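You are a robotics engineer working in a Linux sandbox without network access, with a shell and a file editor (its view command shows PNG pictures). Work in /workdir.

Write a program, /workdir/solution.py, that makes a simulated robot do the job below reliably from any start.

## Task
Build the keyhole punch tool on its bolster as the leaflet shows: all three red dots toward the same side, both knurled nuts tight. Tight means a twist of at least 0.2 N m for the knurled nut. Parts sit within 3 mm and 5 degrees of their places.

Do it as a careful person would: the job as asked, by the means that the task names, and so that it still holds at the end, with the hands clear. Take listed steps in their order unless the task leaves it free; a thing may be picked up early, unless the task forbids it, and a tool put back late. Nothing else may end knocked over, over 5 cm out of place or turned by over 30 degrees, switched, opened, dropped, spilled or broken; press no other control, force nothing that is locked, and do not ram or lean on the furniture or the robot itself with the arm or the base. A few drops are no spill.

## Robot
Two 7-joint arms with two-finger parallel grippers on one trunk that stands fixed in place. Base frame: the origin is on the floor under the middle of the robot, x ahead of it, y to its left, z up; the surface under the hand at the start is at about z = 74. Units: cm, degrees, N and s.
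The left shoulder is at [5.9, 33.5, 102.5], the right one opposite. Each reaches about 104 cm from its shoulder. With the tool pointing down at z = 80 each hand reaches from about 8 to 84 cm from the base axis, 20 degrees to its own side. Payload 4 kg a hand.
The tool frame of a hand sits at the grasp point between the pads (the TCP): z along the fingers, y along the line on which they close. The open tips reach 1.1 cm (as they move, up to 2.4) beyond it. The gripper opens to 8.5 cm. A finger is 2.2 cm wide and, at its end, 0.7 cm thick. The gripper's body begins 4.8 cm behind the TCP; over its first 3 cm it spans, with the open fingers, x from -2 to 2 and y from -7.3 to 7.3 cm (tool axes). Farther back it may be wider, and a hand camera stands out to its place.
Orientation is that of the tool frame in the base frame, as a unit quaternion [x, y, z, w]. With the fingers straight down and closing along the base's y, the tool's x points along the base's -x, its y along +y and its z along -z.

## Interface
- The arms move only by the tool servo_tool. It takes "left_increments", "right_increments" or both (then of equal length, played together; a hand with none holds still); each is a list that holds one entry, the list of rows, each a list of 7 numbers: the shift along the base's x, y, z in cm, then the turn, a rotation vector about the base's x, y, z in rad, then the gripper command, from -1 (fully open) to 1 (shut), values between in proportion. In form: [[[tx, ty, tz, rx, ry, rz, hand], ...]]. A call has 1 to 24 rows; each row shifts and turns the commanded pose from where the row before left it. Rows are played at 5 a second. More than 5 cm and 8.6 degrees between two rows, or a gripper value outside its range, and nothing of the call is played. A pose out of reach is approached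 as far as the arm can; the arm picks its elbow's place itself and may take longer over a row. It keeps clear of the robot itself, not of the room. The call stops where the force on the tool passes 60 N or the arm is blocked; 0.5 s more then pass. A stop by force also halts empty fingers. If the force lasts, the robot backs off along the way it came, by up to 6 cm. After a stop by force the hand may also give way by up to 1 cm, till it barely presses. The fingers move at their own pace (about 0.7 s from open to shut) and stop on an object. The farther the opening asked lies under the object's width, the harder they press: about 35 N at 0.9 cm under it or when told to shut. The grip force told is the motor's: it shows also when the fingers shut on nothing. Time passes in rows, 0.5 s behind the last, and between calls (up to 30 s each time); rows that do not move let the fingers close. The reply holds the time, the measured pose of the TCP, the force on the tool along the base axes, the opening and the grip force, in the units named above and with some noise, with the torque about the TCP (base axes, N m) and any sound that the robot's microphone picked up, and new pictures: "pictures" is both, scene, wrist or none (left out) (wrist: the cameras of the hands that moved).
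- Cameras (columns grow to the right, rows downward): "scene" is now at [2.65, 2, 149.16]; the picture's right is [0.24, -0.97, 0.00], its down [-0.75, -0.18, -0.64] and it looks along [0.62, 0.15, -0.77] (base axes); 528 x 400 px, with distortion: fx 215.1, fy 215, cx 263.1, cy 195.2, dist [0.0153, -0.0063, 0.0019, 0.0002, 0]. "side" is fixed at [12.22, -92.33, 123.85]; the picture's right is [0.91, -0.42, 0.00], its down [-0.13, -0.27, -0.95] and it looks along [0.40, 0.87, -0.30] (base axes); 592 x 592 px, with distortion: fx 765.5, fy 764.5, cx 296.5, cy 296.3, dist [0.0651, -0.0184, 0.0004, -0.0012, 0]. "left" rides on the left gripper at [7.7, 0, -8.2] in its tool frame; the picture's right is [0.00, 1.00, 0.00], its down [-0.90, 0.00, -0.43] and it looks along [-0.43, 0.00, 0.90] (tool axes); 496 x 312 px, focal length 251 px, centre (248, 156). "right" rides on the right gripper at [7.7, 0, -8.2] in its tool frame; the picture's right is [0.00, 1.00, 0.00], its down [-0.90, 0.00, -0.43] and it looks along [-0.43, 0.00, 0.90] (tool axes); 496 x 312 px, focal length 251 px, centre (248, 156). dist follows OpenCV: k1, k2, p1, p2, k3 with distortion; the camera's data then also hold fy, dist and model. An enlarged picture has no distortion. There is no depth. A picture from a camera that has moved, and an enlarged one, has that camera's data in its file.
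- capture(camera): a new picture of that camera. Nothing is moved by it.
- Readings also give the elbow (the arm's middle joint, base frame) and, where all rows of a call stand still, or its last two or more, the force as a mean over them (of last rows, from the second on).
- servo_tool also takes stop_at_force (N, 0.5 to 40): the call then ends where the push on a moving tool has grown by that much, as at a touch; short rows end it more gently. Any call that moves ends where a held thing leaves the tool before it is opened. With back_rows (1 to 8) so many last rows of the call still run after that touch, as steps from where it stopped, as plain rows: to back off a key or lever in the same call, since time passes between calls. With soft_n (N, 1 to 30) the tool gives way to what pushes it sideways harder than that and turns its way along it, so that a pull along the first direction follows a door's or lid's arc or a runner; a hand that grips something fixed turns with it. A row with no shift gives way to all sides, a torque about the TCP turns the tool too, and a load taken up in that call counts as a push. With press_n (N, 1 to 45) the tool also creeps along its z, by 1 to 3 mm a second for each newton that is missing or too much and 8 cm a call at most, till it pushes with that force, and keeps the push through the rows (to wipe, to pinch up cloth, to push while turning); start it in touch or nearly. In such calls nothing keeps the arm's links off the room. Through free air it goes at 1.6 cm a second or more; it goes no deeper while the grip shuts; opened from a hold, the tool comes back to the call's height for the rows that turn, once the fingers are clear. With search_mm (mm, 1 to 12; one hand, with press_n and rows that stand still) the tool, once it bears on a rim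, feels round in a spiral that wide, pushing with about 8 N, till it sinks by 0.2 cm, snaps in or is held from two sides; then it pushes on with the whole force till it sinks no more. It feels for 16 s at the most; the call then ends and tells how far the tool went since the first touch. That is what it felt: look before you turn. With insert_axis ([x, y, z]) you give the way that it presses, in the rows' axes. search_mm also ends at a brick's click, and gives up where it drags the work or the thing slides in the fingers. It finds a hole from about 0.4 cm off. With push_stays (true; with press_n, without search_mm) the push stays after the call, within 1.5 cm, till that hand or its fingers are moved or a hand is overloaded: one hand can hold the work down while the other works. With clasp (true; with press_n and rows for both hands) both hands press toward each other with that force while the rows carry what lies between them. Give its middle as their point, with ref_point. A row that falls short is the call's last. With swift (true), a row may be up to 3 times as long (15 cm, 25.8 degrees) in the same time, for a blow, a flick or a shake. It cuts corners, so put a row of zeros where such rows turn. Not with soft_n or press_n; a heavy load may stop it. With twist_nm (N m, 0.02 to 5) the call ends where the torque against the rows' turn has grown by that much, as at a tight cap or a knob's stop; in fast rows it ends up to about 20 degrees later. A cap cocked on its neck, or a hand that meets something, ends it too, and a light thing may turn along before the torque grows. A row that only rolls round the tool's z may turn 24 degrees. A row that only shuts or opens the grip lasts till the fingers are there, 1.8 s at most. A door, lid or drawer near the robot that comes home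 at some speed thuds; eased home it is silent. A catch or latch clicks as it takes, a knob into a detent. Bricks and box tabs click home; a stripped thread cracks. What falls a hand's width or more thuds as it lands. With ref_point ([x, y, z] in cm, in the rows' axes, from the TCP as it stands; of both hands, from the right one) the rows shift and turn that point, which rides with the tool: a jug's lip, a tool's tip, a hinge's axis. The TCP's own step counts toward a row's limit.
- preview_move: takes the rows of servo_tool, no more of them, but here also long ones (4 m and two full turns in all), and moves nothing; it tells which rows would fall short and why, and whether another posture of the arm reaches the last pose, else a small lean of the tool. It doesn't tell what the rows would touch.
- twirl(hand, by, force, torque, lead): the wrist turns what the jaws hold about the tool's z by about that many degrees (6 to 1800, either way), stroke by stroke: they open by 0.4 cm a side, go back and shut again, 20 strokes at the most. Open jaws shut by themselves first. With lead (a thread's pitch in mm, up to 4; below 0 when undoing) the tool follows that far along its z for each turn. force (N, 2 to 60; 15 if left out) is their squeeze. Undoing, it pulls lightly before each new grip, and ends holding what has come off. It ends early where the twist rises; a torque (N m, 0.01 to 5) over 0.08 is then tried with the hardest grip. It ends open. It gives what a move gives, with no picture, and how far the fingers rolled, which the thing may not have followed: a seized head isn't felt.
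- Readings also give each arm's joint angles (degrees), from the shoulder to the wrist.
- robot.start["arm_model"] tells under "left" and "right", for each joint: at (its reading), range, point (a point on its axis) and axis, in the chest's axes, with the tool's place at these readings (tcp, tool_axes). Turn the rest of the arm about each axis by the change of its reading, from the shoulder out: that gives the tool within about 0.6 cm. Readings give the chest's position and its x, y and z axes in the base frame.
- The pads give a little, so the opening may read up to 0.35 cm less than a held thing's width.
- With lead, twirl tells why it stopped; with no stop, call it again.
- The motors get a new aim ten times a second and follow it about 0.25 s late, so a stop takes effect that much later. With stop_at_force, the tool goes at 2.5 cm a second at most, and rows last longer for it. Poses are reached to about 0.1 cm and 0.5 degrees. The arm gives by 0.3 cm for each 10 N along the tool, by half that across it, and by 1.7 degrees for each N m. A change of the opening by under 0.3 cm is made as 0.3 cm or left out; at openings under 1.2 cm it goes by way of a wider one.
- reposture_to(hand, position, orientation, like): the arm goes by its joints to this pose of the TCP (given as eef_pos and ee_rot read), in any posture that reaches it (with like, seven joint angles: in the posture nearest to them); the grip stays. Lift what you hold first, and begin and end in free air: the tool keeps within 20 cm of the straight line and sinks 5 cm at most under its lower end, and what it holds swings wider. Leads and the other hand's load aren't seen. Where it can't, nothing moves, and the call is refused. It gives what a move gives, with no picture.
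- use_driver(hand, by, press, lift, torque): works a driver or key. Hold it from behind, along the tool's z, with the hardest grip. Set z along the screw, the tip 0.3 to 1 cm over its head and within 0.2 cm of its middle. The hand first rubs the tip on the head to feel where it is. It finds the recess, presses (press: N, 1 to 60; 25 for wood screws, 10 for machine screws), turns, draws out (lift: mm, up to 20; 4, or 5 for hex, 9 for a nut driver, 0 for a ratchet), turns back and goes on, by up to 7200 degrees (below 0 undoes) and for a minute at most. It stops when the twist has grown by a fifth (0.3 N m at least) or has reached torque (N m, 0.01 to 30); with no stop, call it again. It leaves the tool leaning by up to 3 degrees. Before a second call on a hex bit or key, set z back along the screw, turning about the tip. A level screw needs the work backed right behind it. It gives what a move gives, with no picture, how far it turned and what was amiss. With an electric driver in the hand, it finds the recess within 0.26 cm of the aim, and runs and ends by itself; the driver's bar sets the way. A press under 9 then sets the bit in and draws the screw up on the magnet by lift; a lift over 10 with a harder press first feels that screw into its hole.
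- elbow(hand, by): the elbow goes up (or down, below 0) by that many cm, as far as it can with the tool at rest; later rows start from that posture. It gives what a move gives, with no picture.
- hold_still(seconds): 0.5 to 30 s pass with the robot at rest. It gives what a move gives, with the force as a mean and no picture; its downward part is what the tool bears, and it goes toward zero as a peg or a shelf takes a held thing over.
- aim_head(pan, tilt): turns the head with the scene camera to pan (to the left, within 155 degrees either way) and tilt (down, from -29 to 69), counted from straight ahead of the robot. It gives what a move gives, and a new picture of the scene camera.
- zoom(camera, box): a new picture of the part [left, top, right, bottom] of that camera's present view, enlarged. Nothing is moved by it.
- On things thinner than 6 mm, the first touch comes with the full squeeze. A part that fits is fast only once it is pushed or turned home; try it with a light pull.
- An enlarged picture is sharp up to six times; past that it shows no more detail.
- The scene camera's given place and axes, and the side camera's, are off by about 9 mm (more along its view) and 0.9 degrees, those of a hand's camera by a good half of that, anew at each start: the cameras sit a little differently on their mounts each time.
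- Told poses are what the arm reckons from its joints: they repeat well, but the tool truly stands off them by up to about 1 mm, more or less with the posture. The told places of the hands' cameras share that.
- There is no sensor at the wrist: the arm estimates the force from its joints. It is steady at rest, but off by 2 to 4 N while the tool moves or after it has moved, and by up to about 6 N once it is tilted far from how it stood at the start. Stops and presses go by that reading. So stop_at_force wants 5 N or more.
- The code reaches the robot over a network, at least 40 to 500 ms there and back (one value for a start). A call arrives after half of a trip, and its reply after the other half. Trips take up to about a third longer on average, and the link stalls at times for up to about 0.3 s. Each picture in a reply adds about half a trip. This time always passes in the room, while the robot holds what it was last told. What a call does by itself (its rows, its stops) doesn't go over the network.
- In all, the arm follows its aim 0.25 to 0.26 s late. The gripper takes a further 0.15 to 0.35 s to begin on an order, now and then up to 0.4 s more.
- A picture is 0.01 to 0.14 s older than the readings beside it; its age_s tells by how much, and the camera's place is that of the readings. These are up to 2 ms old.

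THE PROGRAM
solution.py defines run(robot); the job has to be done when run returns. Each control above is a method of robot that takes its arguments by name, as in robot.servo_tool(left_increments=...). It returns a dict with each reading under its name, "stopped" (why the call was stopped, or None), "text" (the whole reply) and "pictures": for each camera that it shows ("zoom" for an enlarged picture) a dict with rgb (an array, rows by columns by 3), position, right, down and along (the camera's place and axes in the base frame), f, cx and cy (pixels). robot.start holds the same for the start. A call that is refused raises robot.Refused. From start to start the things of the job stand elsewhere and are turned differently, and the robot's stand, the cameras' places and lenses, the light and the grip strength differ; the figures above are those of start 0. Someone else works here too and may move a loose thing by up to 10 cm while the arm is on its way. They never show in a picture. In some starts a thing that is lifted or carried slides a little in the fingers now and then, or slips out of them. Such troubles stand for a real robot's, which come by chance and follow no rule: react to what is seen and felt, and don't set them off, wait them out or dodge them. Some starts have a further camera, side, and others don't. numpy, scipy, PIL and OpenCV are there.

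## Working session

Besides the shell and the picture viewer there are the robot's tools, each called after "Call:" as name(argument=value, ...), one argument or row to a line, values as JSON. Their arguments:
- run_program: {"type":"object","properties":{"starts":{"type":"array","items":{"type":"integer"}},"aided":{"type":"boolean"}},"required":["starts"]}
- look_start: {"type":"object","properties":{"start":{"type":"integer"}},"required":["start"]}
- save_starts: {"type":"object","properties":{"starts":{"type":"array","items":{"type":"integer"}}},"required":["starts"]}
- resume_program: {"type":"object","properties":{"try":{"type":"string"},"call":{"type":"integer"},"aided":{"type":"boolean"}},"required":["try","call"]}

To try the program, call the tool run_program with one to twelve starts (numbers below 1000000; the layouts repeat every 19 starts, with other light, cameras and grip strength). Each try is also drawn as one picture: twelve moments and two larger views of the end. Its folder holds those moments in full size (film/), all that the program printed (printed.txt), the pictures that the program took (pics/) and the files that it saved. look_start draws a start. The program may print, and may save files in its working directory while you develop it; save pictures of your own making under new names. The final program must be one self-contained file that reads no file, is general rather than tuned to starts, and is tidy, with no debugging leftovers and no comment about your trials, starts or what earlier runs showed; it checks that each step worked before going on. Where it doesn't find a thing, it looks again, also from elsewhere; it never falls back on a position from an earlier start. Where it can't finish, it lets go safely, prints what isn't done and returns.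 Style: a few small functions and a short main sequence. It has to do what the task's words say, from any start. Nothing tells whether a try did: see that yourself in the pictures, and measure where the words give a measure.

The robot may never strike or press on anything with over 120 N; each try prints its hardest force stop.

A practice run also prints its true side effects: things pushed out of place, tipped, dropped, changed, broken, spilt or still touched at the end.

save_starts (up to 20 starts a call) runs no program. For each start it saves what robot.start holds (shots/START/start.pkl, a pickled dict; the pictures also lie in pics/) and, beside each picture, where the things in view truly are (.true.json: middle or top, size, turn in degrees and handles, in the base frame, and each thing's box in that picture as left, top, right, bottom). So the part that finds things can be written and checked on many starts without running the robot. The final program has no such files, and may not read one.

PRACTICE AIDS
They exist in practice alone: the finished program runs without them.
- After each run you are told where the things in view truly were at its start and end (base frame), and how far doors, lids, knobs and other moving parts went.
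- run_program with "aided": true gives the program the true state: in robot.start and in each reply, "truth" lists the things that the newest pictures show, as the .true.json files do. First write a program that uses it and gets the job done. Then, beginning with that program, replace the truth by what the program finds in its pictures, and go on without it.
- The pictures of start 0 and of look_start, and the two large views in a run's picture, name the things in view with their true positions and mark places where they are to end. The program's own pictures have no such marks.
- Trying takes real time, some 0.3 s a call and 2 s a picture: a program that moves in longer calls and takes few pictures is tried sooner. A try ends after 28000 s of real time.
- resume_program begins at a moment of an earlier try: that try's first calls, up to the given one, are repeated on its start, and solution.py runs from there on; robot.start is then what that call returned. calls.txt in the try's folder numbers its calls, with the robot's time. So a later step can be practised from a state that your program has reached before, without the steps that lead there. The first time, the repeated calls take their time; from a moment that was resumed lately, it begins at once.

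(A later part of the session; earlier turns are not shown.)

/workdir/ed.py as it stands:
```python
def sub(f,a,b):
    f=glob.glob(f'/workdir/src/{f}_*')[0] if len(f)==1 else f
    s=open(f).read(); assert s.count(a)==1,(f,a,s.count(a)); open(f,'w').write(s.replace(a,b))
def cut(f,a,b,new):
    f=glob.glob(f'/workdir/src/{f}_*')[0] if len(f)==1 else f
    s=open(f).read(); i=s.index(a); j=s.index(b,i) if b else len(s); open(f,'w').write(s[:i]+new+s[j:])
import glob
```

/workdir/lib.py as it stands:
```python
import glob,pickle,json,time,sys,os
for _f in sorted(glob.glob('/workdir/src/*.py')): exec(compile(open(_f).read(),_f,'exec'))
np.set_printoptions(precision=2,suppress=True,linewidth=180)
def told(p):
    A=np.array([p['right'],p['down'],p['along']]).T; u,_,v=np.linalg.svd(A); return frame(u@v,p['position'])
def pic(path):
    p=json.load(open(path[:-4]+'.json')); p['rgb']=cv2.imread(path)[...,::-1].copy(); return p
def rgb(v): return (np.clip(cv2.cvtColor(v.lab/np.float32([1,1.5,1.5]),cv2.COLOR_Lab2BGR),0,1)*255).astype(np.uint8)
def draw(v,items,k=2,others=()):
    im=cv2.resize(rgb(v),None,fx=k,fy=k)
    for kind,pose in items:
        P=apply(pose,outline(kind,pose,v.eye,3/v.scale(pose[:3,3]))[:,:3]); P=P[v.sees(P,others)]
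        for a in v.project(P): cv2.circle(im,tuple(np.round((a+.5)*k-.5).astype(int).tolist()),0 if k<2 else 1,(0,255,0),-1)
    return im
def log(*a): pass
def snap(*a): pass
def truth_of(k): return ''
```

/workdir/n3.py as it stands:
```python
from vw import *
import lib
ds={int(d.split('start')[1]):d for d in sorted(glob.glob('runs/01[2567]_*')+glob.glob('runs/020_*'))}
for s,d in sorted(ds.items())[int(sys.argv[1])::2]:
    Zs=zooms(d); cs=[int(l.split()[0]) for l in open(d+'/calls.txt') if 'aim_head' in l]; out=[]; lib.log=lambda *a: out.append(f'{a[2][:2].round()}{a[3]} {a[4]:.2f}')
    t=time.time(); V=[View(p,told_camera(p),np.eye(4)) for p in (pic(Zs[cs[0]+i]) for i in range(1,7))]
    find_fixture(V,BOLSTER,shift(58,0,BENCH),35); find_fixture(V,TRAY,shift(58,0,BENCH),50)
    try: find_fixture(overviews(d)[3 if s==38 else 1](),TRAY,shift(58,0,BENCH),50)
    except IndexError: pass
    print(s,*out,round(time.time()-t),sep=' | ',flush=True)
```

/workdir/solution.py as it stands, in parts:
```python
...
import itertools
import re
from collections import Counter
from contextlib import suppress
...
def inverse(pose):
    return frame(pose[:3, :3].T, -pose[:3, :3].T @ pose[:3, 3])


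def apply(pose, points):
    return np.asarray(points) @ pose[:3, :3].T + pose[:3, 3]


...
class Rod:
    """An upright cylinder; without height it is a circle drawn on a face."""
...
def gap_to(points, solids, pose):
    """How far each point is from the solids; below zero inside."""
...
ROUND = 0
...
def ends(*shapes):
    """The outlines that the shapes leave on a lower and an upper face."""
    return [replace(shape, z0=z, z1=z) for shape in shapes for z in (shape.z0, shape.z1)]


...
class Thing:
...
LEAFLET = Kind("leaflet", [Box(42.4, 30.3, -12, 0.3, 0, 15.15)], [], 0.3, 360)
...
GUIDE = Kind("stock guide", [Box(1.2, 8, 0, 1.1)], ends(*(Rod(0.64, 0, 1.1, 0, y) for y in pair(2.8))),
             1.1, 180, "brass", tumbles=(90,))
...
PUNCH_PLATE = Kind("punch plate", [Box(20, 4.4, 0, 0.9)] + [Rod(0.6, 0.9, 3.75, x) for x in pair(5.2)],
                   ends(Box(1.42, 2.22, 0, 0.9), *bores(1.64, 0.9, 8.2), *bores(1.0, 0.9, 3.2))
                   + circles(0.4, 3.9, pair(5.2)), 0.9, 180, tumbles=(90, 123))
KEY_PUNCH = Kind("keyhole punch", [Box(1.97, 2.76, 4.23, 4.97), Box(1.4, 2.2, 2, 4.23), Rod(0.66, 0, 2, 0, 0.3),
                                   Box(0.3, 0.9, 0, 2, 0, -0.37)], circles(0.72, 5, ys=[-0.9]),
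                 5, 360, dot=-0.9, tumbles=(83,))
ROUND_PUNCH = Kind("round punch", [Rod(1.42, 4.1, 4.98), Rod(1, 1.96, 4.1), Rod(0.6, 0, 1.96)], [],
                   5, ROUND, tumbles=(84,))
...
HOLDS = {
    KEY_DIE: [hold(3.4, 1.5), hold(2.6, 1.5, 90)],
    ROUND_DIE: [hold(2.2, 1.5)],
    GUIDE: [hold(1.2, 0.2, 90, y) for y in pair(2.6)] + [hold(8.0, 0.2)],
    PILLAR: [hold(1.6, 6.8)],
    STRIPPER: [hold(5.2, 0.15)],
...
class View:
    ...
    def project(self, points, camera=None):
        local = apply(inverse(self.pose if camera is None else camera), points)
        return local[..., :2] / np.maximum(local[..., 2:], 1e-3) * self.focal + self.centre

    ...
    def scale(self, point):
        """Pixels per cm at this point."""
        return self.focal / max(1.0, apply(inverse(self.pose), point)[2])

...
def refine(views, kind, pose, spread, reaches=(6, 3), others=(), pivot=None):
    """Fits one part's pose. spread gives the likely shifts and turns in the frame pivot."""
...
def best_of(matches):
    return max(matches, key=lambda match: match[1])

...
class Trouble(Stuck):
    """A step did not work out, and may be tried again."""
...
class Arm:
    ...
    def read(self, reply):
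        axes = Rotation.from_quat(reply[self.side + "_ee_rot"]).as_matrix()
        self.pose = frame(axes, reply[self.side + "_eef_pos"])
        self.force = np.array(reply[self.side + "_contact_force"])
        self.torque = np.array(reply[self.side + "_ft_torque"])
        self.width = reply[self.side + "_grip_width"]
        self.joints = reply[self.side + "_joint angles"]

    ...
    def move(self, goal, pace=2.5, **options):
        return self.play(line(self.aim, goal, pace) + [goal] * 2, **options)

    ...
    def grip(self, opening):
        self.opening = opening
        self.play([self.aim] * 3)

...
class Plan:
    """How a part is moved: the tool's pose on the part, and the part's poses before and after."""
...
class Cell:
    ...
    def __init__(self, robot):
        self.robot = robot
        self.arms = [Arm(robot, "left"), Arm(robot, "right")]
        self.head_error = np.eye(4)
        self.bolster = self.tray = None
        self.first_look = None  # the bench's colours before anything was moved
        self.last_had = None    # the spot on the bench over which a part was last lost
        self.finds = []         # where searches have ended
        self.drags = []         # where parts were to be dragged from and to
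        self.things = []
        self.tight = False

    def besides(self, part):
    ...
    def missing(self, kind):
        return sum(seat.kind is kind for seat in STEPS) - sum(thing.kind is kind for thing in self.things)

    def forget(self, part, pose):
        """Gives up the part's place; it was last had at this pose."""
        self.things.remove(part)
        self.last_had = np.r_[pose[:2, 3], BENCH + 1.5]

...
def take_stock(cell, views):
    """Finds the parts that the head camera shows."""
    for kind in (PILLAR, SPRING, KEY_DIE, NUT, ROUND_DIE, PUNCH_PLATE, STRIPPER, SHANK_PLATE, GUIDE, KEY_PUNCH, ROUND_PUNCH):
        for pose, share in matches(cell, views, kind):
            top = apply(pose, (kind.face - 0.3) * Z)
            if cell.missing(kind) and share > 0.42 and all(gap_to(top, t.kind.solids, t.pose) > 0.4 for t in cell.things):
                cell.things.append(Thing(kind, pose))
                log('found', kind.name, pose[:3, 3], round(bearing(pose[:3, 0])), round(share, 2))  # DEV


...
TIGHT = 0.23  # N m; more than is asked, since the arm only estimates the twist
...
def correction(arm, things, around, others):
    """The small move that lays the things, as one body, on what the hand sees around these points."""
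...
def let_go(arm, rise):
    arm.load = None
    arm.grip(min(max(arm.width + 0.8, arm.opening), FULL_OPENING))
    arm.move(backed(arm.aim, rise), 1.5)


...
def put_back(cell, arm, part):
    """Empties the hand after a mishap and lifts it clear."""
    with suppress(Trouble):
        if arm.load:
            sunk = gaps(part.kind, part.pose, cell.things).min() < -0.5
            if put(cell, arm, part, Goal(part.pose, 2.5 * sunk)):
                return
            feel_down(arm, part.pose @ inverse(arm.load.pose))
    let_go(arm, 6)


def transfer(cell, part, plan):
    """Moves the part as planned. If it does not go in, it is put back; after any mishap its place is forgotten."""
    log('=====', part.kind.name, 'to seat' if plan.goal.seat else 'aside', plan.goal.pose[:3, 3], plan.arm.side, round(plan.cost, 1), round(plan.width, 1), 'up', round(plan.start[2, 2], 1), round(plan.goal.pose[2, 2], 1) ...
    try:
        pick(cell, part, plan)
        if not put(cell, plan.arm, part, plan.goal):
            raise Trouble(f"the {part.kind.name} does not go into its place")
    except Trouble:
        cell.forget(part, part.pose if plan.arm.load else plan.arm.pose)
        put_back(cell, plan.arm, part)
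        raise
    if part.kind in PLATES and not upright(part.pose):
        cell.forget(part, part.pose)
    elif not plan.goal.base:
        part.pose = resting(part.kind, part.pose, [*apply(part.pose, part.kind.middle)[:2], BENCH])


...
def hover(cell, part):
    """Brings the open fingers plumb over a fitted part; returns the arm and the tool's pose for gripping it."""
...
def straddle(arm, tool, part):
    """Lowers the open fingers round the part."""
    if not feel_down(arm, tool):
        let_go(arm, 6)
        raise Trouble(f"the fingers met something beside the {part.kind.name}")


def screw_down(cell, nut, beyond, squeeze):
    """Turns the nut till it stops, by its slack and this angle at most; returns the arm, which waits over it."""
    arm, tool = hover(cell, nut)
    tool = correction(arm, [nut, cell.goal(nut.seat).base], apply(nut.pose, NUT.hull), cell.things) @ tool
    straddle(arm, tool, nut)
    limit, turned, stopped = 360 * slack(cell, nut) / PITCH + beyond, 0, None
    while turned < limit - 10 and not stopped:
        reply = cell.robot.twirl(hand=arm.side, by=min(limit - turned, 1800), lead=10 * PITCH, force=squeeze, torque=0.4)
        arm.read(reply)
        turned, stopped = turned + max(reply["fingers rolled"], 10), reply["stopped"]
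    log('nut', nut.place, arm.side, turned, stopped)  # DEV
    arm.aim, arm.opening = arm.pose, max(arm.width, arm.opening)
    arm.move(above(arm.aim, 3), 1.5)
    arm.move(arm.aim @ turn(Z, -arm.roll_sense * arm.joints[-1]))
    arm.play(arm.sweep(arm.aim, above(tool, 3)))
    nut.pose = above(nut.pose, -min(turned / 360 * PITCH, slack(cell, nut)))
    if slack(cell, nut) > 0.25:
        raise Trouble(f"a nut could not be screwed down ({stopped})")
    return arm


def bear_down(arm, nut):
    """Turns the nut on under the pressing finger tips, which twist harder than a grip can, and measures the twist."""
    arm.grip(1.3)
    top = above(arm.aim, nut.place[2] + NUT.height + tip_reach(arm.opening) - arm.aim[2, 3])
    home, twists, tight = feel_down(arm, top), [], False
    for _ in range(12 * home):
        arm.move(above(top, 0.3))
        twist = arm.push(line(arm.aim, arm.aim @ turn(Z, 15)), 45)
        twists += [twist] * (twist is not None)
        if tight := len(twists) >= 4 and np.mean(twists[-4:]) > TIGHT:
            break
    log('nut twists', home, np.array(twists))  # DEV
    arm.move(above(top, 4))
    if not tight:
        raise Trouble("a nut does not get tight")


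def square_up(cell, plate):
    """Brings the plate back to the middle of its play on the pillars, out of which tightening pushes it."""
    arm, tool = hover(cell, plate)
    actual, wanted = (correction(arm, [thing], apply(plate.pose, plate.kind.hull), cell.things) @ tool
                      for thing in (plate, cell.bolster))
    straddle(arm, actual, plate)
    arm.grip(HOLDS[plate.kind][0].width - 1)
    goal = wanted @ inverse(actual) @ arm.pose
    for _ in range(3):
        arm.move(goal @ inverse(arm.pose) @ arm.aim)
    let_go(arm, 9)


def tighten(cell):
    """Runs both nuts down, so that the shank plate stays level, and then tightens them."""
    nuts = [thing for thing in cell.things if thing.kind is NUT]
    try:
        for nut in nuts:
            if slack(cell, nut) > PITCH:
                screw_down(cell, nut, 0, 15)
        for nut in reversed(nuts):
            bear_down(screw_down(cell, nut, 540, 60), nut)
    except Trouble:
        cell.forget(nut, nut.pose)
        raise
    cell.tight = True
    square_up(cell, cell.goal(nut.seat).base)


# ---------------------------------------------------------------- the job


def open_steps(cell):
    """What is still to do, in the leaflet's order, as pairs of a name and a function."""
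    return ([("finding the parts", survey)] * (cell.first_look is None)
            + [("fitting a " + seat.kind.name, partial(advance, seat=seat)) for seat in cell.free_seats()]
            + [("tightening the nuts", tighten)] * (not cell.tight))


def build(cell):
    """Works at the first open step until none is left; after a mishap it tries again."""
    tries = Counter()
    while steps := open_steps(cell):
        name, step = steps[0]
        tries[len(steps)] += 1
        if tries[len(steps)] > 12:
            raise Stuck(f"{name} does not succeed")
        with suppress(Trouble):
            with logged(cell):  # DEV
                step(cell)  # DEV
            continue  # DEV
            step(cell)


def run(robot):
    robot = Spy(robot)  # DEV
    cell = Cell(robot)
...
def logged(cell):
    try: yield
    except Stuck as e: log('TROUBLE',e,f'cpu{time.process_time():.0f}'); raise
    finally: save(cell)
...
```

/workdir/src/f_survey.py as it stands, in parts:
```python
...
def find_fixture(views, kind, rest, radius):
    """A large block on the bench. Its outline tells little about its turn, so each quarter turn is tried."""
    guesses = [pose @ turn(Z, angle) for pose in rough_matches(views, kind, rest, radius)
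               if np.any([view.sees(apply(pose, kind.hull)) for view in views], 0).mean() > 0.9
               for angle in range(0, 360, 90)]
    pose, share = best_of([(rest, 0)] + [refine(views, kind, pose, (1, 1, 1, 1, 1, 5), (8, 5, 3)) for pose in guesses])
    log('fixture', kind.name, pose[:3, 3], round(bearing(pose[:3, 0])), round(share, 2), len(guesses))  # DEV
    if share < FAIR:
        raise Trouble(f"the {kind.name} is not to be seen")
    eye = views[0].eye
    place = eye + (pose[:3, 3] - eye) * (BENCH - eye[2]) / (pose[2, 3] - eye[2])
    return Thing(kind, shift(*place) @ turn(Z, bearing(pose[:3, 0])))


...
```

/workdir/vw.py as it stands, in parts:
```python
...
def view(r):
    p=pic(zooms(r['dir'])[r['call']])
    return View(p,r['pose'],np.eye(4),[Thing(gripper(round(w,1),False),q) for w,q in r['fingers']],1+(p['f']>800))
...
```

```bash
cd /workdir && export OMP_NUM_THREADS=1; python3 - <<'E'
from ed import *
sub('f','''    pose, share = best_of([(rest, 0)] + [refine(views, kind, pose, (1, 1, 1, 1, 1, 5), (8, 5, 3)) for pose in guesses])
''','''    fits = [refine(views, kind, pose, (1, 1, 1, 1, 1, 5), (14, 8, 5, 3)) for pose in guesses]
    pose, share = best_of(fits + [(rest, 0)])
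''')
sub('f','        self.tight = False\n','        self.tight = self.square = False\n')
sub('h','force=squeeze, torque=0.4)','force=squeeze,\n                                 torque=2 * TIGHT)')
cut('h','def square_up','def tighten','')
sub('h','''    cell.tight = True
    square_up(cell, cell.goal(nut.seat).base)
''','''    cell.tight = True


def square_up(cell):
    """Brings the punch plate back to the middle of its play on the pillars, out of which tightening pushes it."""
    plate = next(thing for thing in cell.things if thing.kind is PUNCH_PLATE)
    arm, tool = hover(cell, plate)
    actual, wanted = (correction(arm, [thing], apply(plate.pose, plate.kind.hull), cell.things) @ tool
                      for thing in (plate, cell.bolster))
    straddle(arm, actual, plate)
    arm.grip(HOLDS[PUNCH_PLATE][0].width - 1)
    goal = wanted @ inverse(actual) @ arm.pose
    for _ in range(3):
        arm.move(goal @ inverse(arm.pose) @ arm.aim)
    let_go(arm, 9)
    cell.square = True
''')
sub('h','''* (not cell.tight))''','''* (not cell.tight)
            + [("centring the punch plate", square_up)] * (not cell.square))''')
sub('h','''    except Trouble:
        cell.forget(part, part.pose if''','''    except (Trouble, cell.robot.Refused):
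        cell.forget(part, part.pose if''')
sub('h','''        with suppress(Trouble):
            with logged''','''        with suppress(Trouble, cell.robot.Refused):
            with logged''')
E
cat > final.sh <<'E'
#!/bin/bash
cd /workdir; cat src/*.py | grep -v '# DEV$' > solution.py; python3 -c "import ast;ast.parse(open('solution.py').read())"; wc -l solution.py
E
chmod +x final.sh; ./final.sh; awk 'length>120{print FILENAME":"FNR": "$0}' solution.py; python3 -m pyflakes solution.py 2>&1 | head; python3 - <<'E'
import ast,re,collections
s=open('/workdir/solution.py').read(); t=ast.parse(s)
c=collections.Counter(re.findall(r'\w+',s))
names=[]
for n in ast.walk(t):
    if isinstance(n,(ast.FunctionDef,ast.ClassDef)): names.append(n.name)
    if isinstance(n,ast.Name) and isinstance(n.ctx,ast.Store): names.append(n.id)
    if isinstance(n,ast.Attribute) and isinstance(n.ctx,ast.Store): names.append(n.attr)
    if isinstance(n,ast.alias): names.append(n.asname or n.name)
print([n for n in set(names) if c[n]<2]); print(re.findall(r'.*\.force\b.*',s)); print(re.findall(r'\n{4,}.*',s))
E
python3 n3.py 0 > /tmp/o0 & python3 n3.py 1 > /tmp/o1; wait; sort -n /tmp/o0 /tmp/o1 | awk -F'|' '{print $1,substr($2,length($2)-4),substr($3,length($3)-9),substr($4,length($4)-9)}' | tr '\n' ';'
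```

```text
1672 solution.py
solution.py:265:                + ends(Rod(0.7, 0, 2.2, 0, 0.3), Box(0.35, 0.84, 0, 2.2, 0, -0.42)), 2.2, 360, dot=-1.3, tumbles=(90, 180))
solution.py:284: NUT = Kind("knurled nut", [Rod(2.44, 0.3, 1.28), Rod(1.4, 0, 0.3)], ends(Rod(0.7, 0, 1.3)), 1.3, ROUND, tumbles=(90, 180))
solution.py:444:             cv2.circle(view.explained, np.rint(view.project(point)).astype(int), int(1.5 + 0.08 * view.scale(point)), 1, -1)
solution.py:648:     sections = (2.2, 0, 0.75, tip - 3.8, tip), (1.6, 0.75, 1.4, tip - 3.8, tip - 0.55), (3.9, -0.4, 3.8, -4.8, tip - 3.8)
solution.py:892:                 plans.append(Plan(taking + leaving + 3 * (way.width + 1 - opening), arm, way.width, opening, grasp, begin.pose, end))
solution.py:1053:     return Thing(LEAFLET, best_of(refine([view], face, pose, [4, 4, 0.3, 0.5, 0.5, 4], (8, 5, 3)) for pose in guesses)[0])
solution.py:1140:     for kind in (PILLAR, SPRING, KEY_DIE, NUT, ROUND_DIE, PUNCH_PLATE, STRIPPER, SHANK_PLATE, GUIDE, KEY_PUNCH, ROUND_PUNCH):
solution.py:1143:             if cell.missing(kind) and share > 0.42 and all(gap_to(top, t.kind.solids, t.pose) > 0.4 for t in cell.things):
python3.13: No module named pyflakes
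['re', 'run']
['        self.force = np.array(reply[self.side + "_contact_force"])']
[]
0  0.81  ]-92 0.88  ]-91 0.88 ;1  0.80  ]-90 0.74  ]-90 0.72 ;2  0.87  ]-88 0.79  ]-88 0.79 ;3  0.86  -100 0.84  -100 0.85 ;4  0.87  ]-97 0.86  ]-97 0.87 ;5  0.81  ]-83 0.79  ]-83 0.79 ;6  0.89  ]-92 0.79  ]-92 0.78 ;7  0.83  ]-91 0.69  ]-90 0.72 ;8  0.86  ]-89 0.83  ]-88 0.83 ;9  0.83  ]-89 0.74  ]-88 0.72 ;10  0.83  ]-92 0.79  ]-90 0.79 ;11  0.88  ]-88 0.71  ]-88 0.71 ;12  0.83  ]-90 0.74  ]-90 0.75 ;13  0.82  ]-91 0.72  ]-90 0.71 ;14  0.88  ]-90 0.71  ]-90 0.71 ;15  0.88  ]-85 0.78  ]-86 0.78 ;16  0.86  ]-92 0.86  ]-93 0.87 ;17  0.85  ]-87 0.81  ]-87 0.80 ;18  0.87  ]-90 0.79  ]-89 0.80 ;38  0.74  ]-90 0.86  ]-91 0.85 ;39  0.90  ]-90 0.77  ]-90 0.78 ;40  0.77  ]-88 0.69  ]-88 0.69 ;41  0.86  -100 0.81  -100 0.82 ;42  0.90  ]-97 0.90  ]-97 0.90 ;43  0.78  ]-84 0.77  ]-83 0.77 ;44  0.85  ]-92 0.76  ]-92 0.76 ;45  0.88  ]-91 0.79  ]-90 0.79 ;46  0.84  ]-89 0.85  ]-88 0.84 ;47  0.81  ]-89 0.75  ]-88 0.74 ;
```

```bash
cd /workdir && export OMP_NUM_THREADS=1; python3 - <<'E'
from ed import *
sub('a','import re\n','')
sub('d','''        self.force = np.array(reply[self.side + "_contact_force"])\n''','')
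sub('b','''-0.42)), 2.2, 360, dot=-1.3, tumbles=(90, 180))''','''-0.42)),
               2.2, 360, dot=-1.3, tumbles=(90, 180))''')
sub('b','''ends(Rod(0.7, 0, 1.3)), 1.3, ROUND''','''ends(Rod(0.7, 0, 1.3)),
           1.3, ROUND''')
sub('c','''            cv2.circle(view.explained, np.rint(view.project(point)).astype(int), int(1.5 + 0.08 * view.scale(point)), 1, -1)''','''            pixel = np.rint(view.project(point)).astype(int)
            cv2.circle(view.explained, pixel, int(1.5 + 0.08 * view.scale(point)), 1, -1)''')
sub('d','''    sections = (2.2, 0, 0.75, tip - 3.8, tip), (1.6, 0.75, 1.4, tip - 3.8, tip - 0.55), (3.9, -0.4, 3.8, -4.8, tip - 3.8)''','''    root = tip - 3.8
    sections = (2.2, 0, 0.75, root, tip), (1.6, 0.75, 1.4, root, tip - 0.55), (3.9, -0.4, 3.8, -4.8, root)''')
sub('e','''                plans.append(Plan(taking + leaving + 3 * (way.width + 1 - opening), arm, way.width, opening, grasp, begin.pose, end))''','''                cost = taking + leaving + 3 * (way.width + 1 - opening)
                plans.append(Plan(cost, arm, way.width, opening, grasp, begin.pose, end))''')
sub('f','''    return Thing(LEAFLET, best_of(refine([view], face, pose, [4, 4, 0.3, 0.5, 0.5, 4], (8, 5, 3)) for pose in guesses)[0])''','''    pose, _ = best_of(refine([view], face, guess, [4, 4, 0.3, 0.5, 0.5, 4], (8, 5, 3)) for guess in guesses)
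    return Thing(LEAFLET, pose)''')
sub('f','''SHANK_PLATE, GUIDE, KEY_PUNCH, ROUND_PUNCH):''','''SHANK_PLATE, GUIDE,
                 KEY_PUNCH, ROUND_PUNCH):''')
sub('f','''    """Finds the parts that the head camera shows."""''','''    """Finds the parts that the head camera shows, the most distinctive first."""''')
sub('f','''            top = apply(pose, (kind.face - 0.3) * Z)
            if cell.missing(kind) and share > 0.42 and all(gap_to(top, t.kind.solids, t.pose) > 0.4 for t in cell.things):''','''            top = apply(pose, (kind.face - 0.3) * Z)
            free = all(gap_to(top, thing.kind.solids, thing.pose) > 0.4 for thing in cell.things)
            if cell.missing(kind) and share > 0.42 and free:''')
sub('h','''        raise Trouble("a nut does not get tight")
''','''        raise Trouble("a nut does not get tight")
    print(f"A nut is tight, at about {np.mean(twists[-4:]):.2f} N m.")
''')
sub('h','''        with suppress(Trouble, cell.robot.Refused):
            with logged(cell):  # DEV
                step(cell)  # DEV
            continue  # DEV
            step(cell)
''','''        try:
            with logged(cell):  # DEV
                step(cell)  # DEV
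            continue  # DEV
            step(cell)
        except (Trouble, cell.robot.Refused) as mishap:
            print(f"Trying again, as {mishap}.")
''')
sub('h','''    print(f"A nut''','''    print(f"A nut''')
E
./final.sh; awk 'length>120' solution.py; grep -n -E 'log\(|snap\(|DEV|truth' solution.py; rm -rf src_036; cp -r src src_036; tail -150 solution.py
```

```text
1681 solution.py

def advance(cell, seat):
    """Makes the next move toward filling the seat; what lies loose on the bolster comes first."""
    for kind in HOLDS:
        while cell.missing(kind):
            cell.things.append(search(cell, kind))
    goal, bolster = cell.goal(seat), cell.bolster
    parts = sorted((part for part in cell.loose() if part.kind is seat.kind),
                   key=lambda part: part.place @ (bolster.place - goal.pose[:3, 3]))
    for part in parts:
        if sits(part.kind, part.pose, goal):
            part.pose, part.seat = above(goal.pose, min(0, part.place[2] - goal.pose[2, 3])), seat
            return
    astray = [part for part in cell.loose() if BOLSTER.solids[0].side_gap(apply(inverse(bolster.pose), part.place)) < 0]
    wanted = astray or parts
    for part in itertools.chain(wanted, (other for part in wanted for other in blockers(cell, part))):
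        plan = next_move(cell, part, [goal] * (part in parts))
        if plan:
            transfer(cell, part, plan)
            if plan.goal.seat:
                check_seated(cell, plan.arm, part, plan.goal)
            return
    drag(cell, wanted[0])


def slack(cell, nut):
    """How far the nut still has to go down its thread."""
    return max(0.0, float(nut.place[2] - cell.goal(nut.seat).pose[2, 3]) + THREAD)


def hover(cell, part):
    """Brings the open fingers plumb over a fitted part; returns the arm and the tool's pose for gripping it."""
    plan = plan_pick(cell.arms, part.kind, part.pose, cell.besides(part), tilts=[0])
    if not plan:
        raise Stuck(f"no hand can get at the {part.kind.name}")
    arm, tool = plan.arm, plan.start @ plan.grasp
    make_way(cell, arm)
    arm.opening = plan.opening
    travel(arm, above(tool, part.kind.height + 4), cell.things)
    return arm, tool


def straddle(arm, tool, part):
    """Lowers the open fingers round the part."""
    if not feel_down(arm, tool):
        let_go(arm, 6)
        raise Trouble(f"the fingers met something beside the {part.kind.name}")


def screw_down(cell, nut, beyond, squeeze):
    """Turns the nut till it stops, by its slack and this angle at most; returns the arm, which waits over it."""
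    arm, tool = hover(cell, nut)
    tool = correction(arm, [nut, cell.goal(nut.seat).base], apply(nut.pose, NUT.hull), cell.things) @ tool
    straddle(arm, tool, nut)
    limit, turned, stopped = 360 * slack(cell, nut) / PITCH + beyond, 0, None
    while turned < limit - 10 and not stopped:
        reply = cell.robot.twirl(hand=arm.side, by=min(limit - turned, 1800), lead=10 * PITCH, force=squeeze,
                                 torque=2 * TIGHT)
        arm.read(reply)
        turned, stopped = turned + max(reply["fingers rolled"], 10), reply["stopped"]
    arm.aim, arm.opening = arm.pose, max(arm.width, arm.opening)
    arm.move(above(arm.aim, 3), 1.5)
    arm.move(arm.aim @ turn(Z, -arm.roll_sense * arm.joints[-1]))
    arm.play(arm.sweep(arm.aim, above(tool, 3)))
    nut.pose = above(nut.pose, -min(turned / 360 * PITCH, slack(cell, nut)))
    if slack(cell, nut) > 0.25:
        raise Trouble(f"a nut could not be screwed down ({stopped})")
    return arm


def bear_down(arm, nut):
    """Turns the nut on under the pressing finger tips, which twist harder than a grip can, and measures the twist."""
    arm.grip(1.4)
    top = above(arm.aim, nut.place[2] + NUT.height + tip_reach(arm.opening) - arm.aim[2, 3])
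    home, twists, tight = feel_down(arm, top), [], False
    for _ in range(12 * home):
        arm.move(above(top, 0.3))
        twist = arm.push(line(arm.aim, arm.aim @ turn(Z, 15)), 45)
        twists += [twist] * (twist is not None)
        if tight := len(twists) >= 4 and np.mean(twists[-4:]) > TIGHT:
            break
    arm.move(above(top, 4))
    if not tight:
        raise Trouble("a nut does not get tight")
    print(f"A nut is tight, at about {np.mean(twists[-4:]):.2f} N m.")


def tighten(cell):
    """Runs both nuts down, so that the shank plate stays level, and then tightens them."""
    nuts = [thing for thing in cell.things if thing.kind is NUT]
    try:
        for nut in nuts:
            if slack(cell, nut) > PITCH:
                screw_down(cell, nut, 0, 15)
        for nut in reversed(nuts):
            bear_down(screw_down(cell, nut, 540, 60), nut)
    except Trouble:
        cell.forget(nut, nut.pose)
        raise
    cell.tight = True


def square_up(cell):
    """Brings the punch plate back to the middle of its play on the pillars, out of which tightening pushes it."""
    plate = next(thing for thing in cell.things if thing.kind is PUNCH_PLATE)
    arm, tool = hover(cell, plate)
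    actual, wanted = (correction(arm, [thing], apply(plate.pose, plate.kind.hull), cell.things) @ tool
                      for thing in (plate, cell.bolster))
    straddle(arm, actual, plate)
    arm.grip(HOLDS[PUNCH_PLATE][0].width - 1)
    goal = wanted @ inverse(actual) @ arm.pose
    for _ in range(3):
        arm.move(goal @ inverse(arm.pose) @ arm.aim)
    let_go(arm, 9)
    cell.square = True


# ---------------------------------------------------------------- the job


def open_steps(cell):
    """What is still to do, in the leaflet's order, as pairs of a name and a function."""
    return ([("finding the parts", survey)] * (cell.first_look is None)
            + [("fitting a " + seat.kind.name, partial(advance, seat=seat)) for seat in cell.free_seats()]
            + [("tightening the nuts", tighten)] * (not cell.tight)
            + [("centring the punch plate", square_up)] * (not cell.square))


def build(cell):
    """Works at the first open step until none is left; after a mishap it tries again."""
    tries = Counter()
    while steps := open_steps(cell):
        name, step = steps[0]
        tries[len(steps)] += 1
        if tries[len(steps)] > 12:
            raise Stuck(f"{name} does not succeed")
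        try:
            step(cell)
        except (Trouble, cell.robot.Refused) as mishap:
            print(f"Trying again, as {mishap}.")


def run(robot):
    cell = Cell(robot)
    try:
        build(cell)
    except (Stuck, robot.Refused) as reason:
        print(f"Stopped, as {reason}. Not done: {', '.join(name for name, _ in open_steps(cell))}.")
    with suppress(Stuck, robot.Refused):
        make_way(cell)
```

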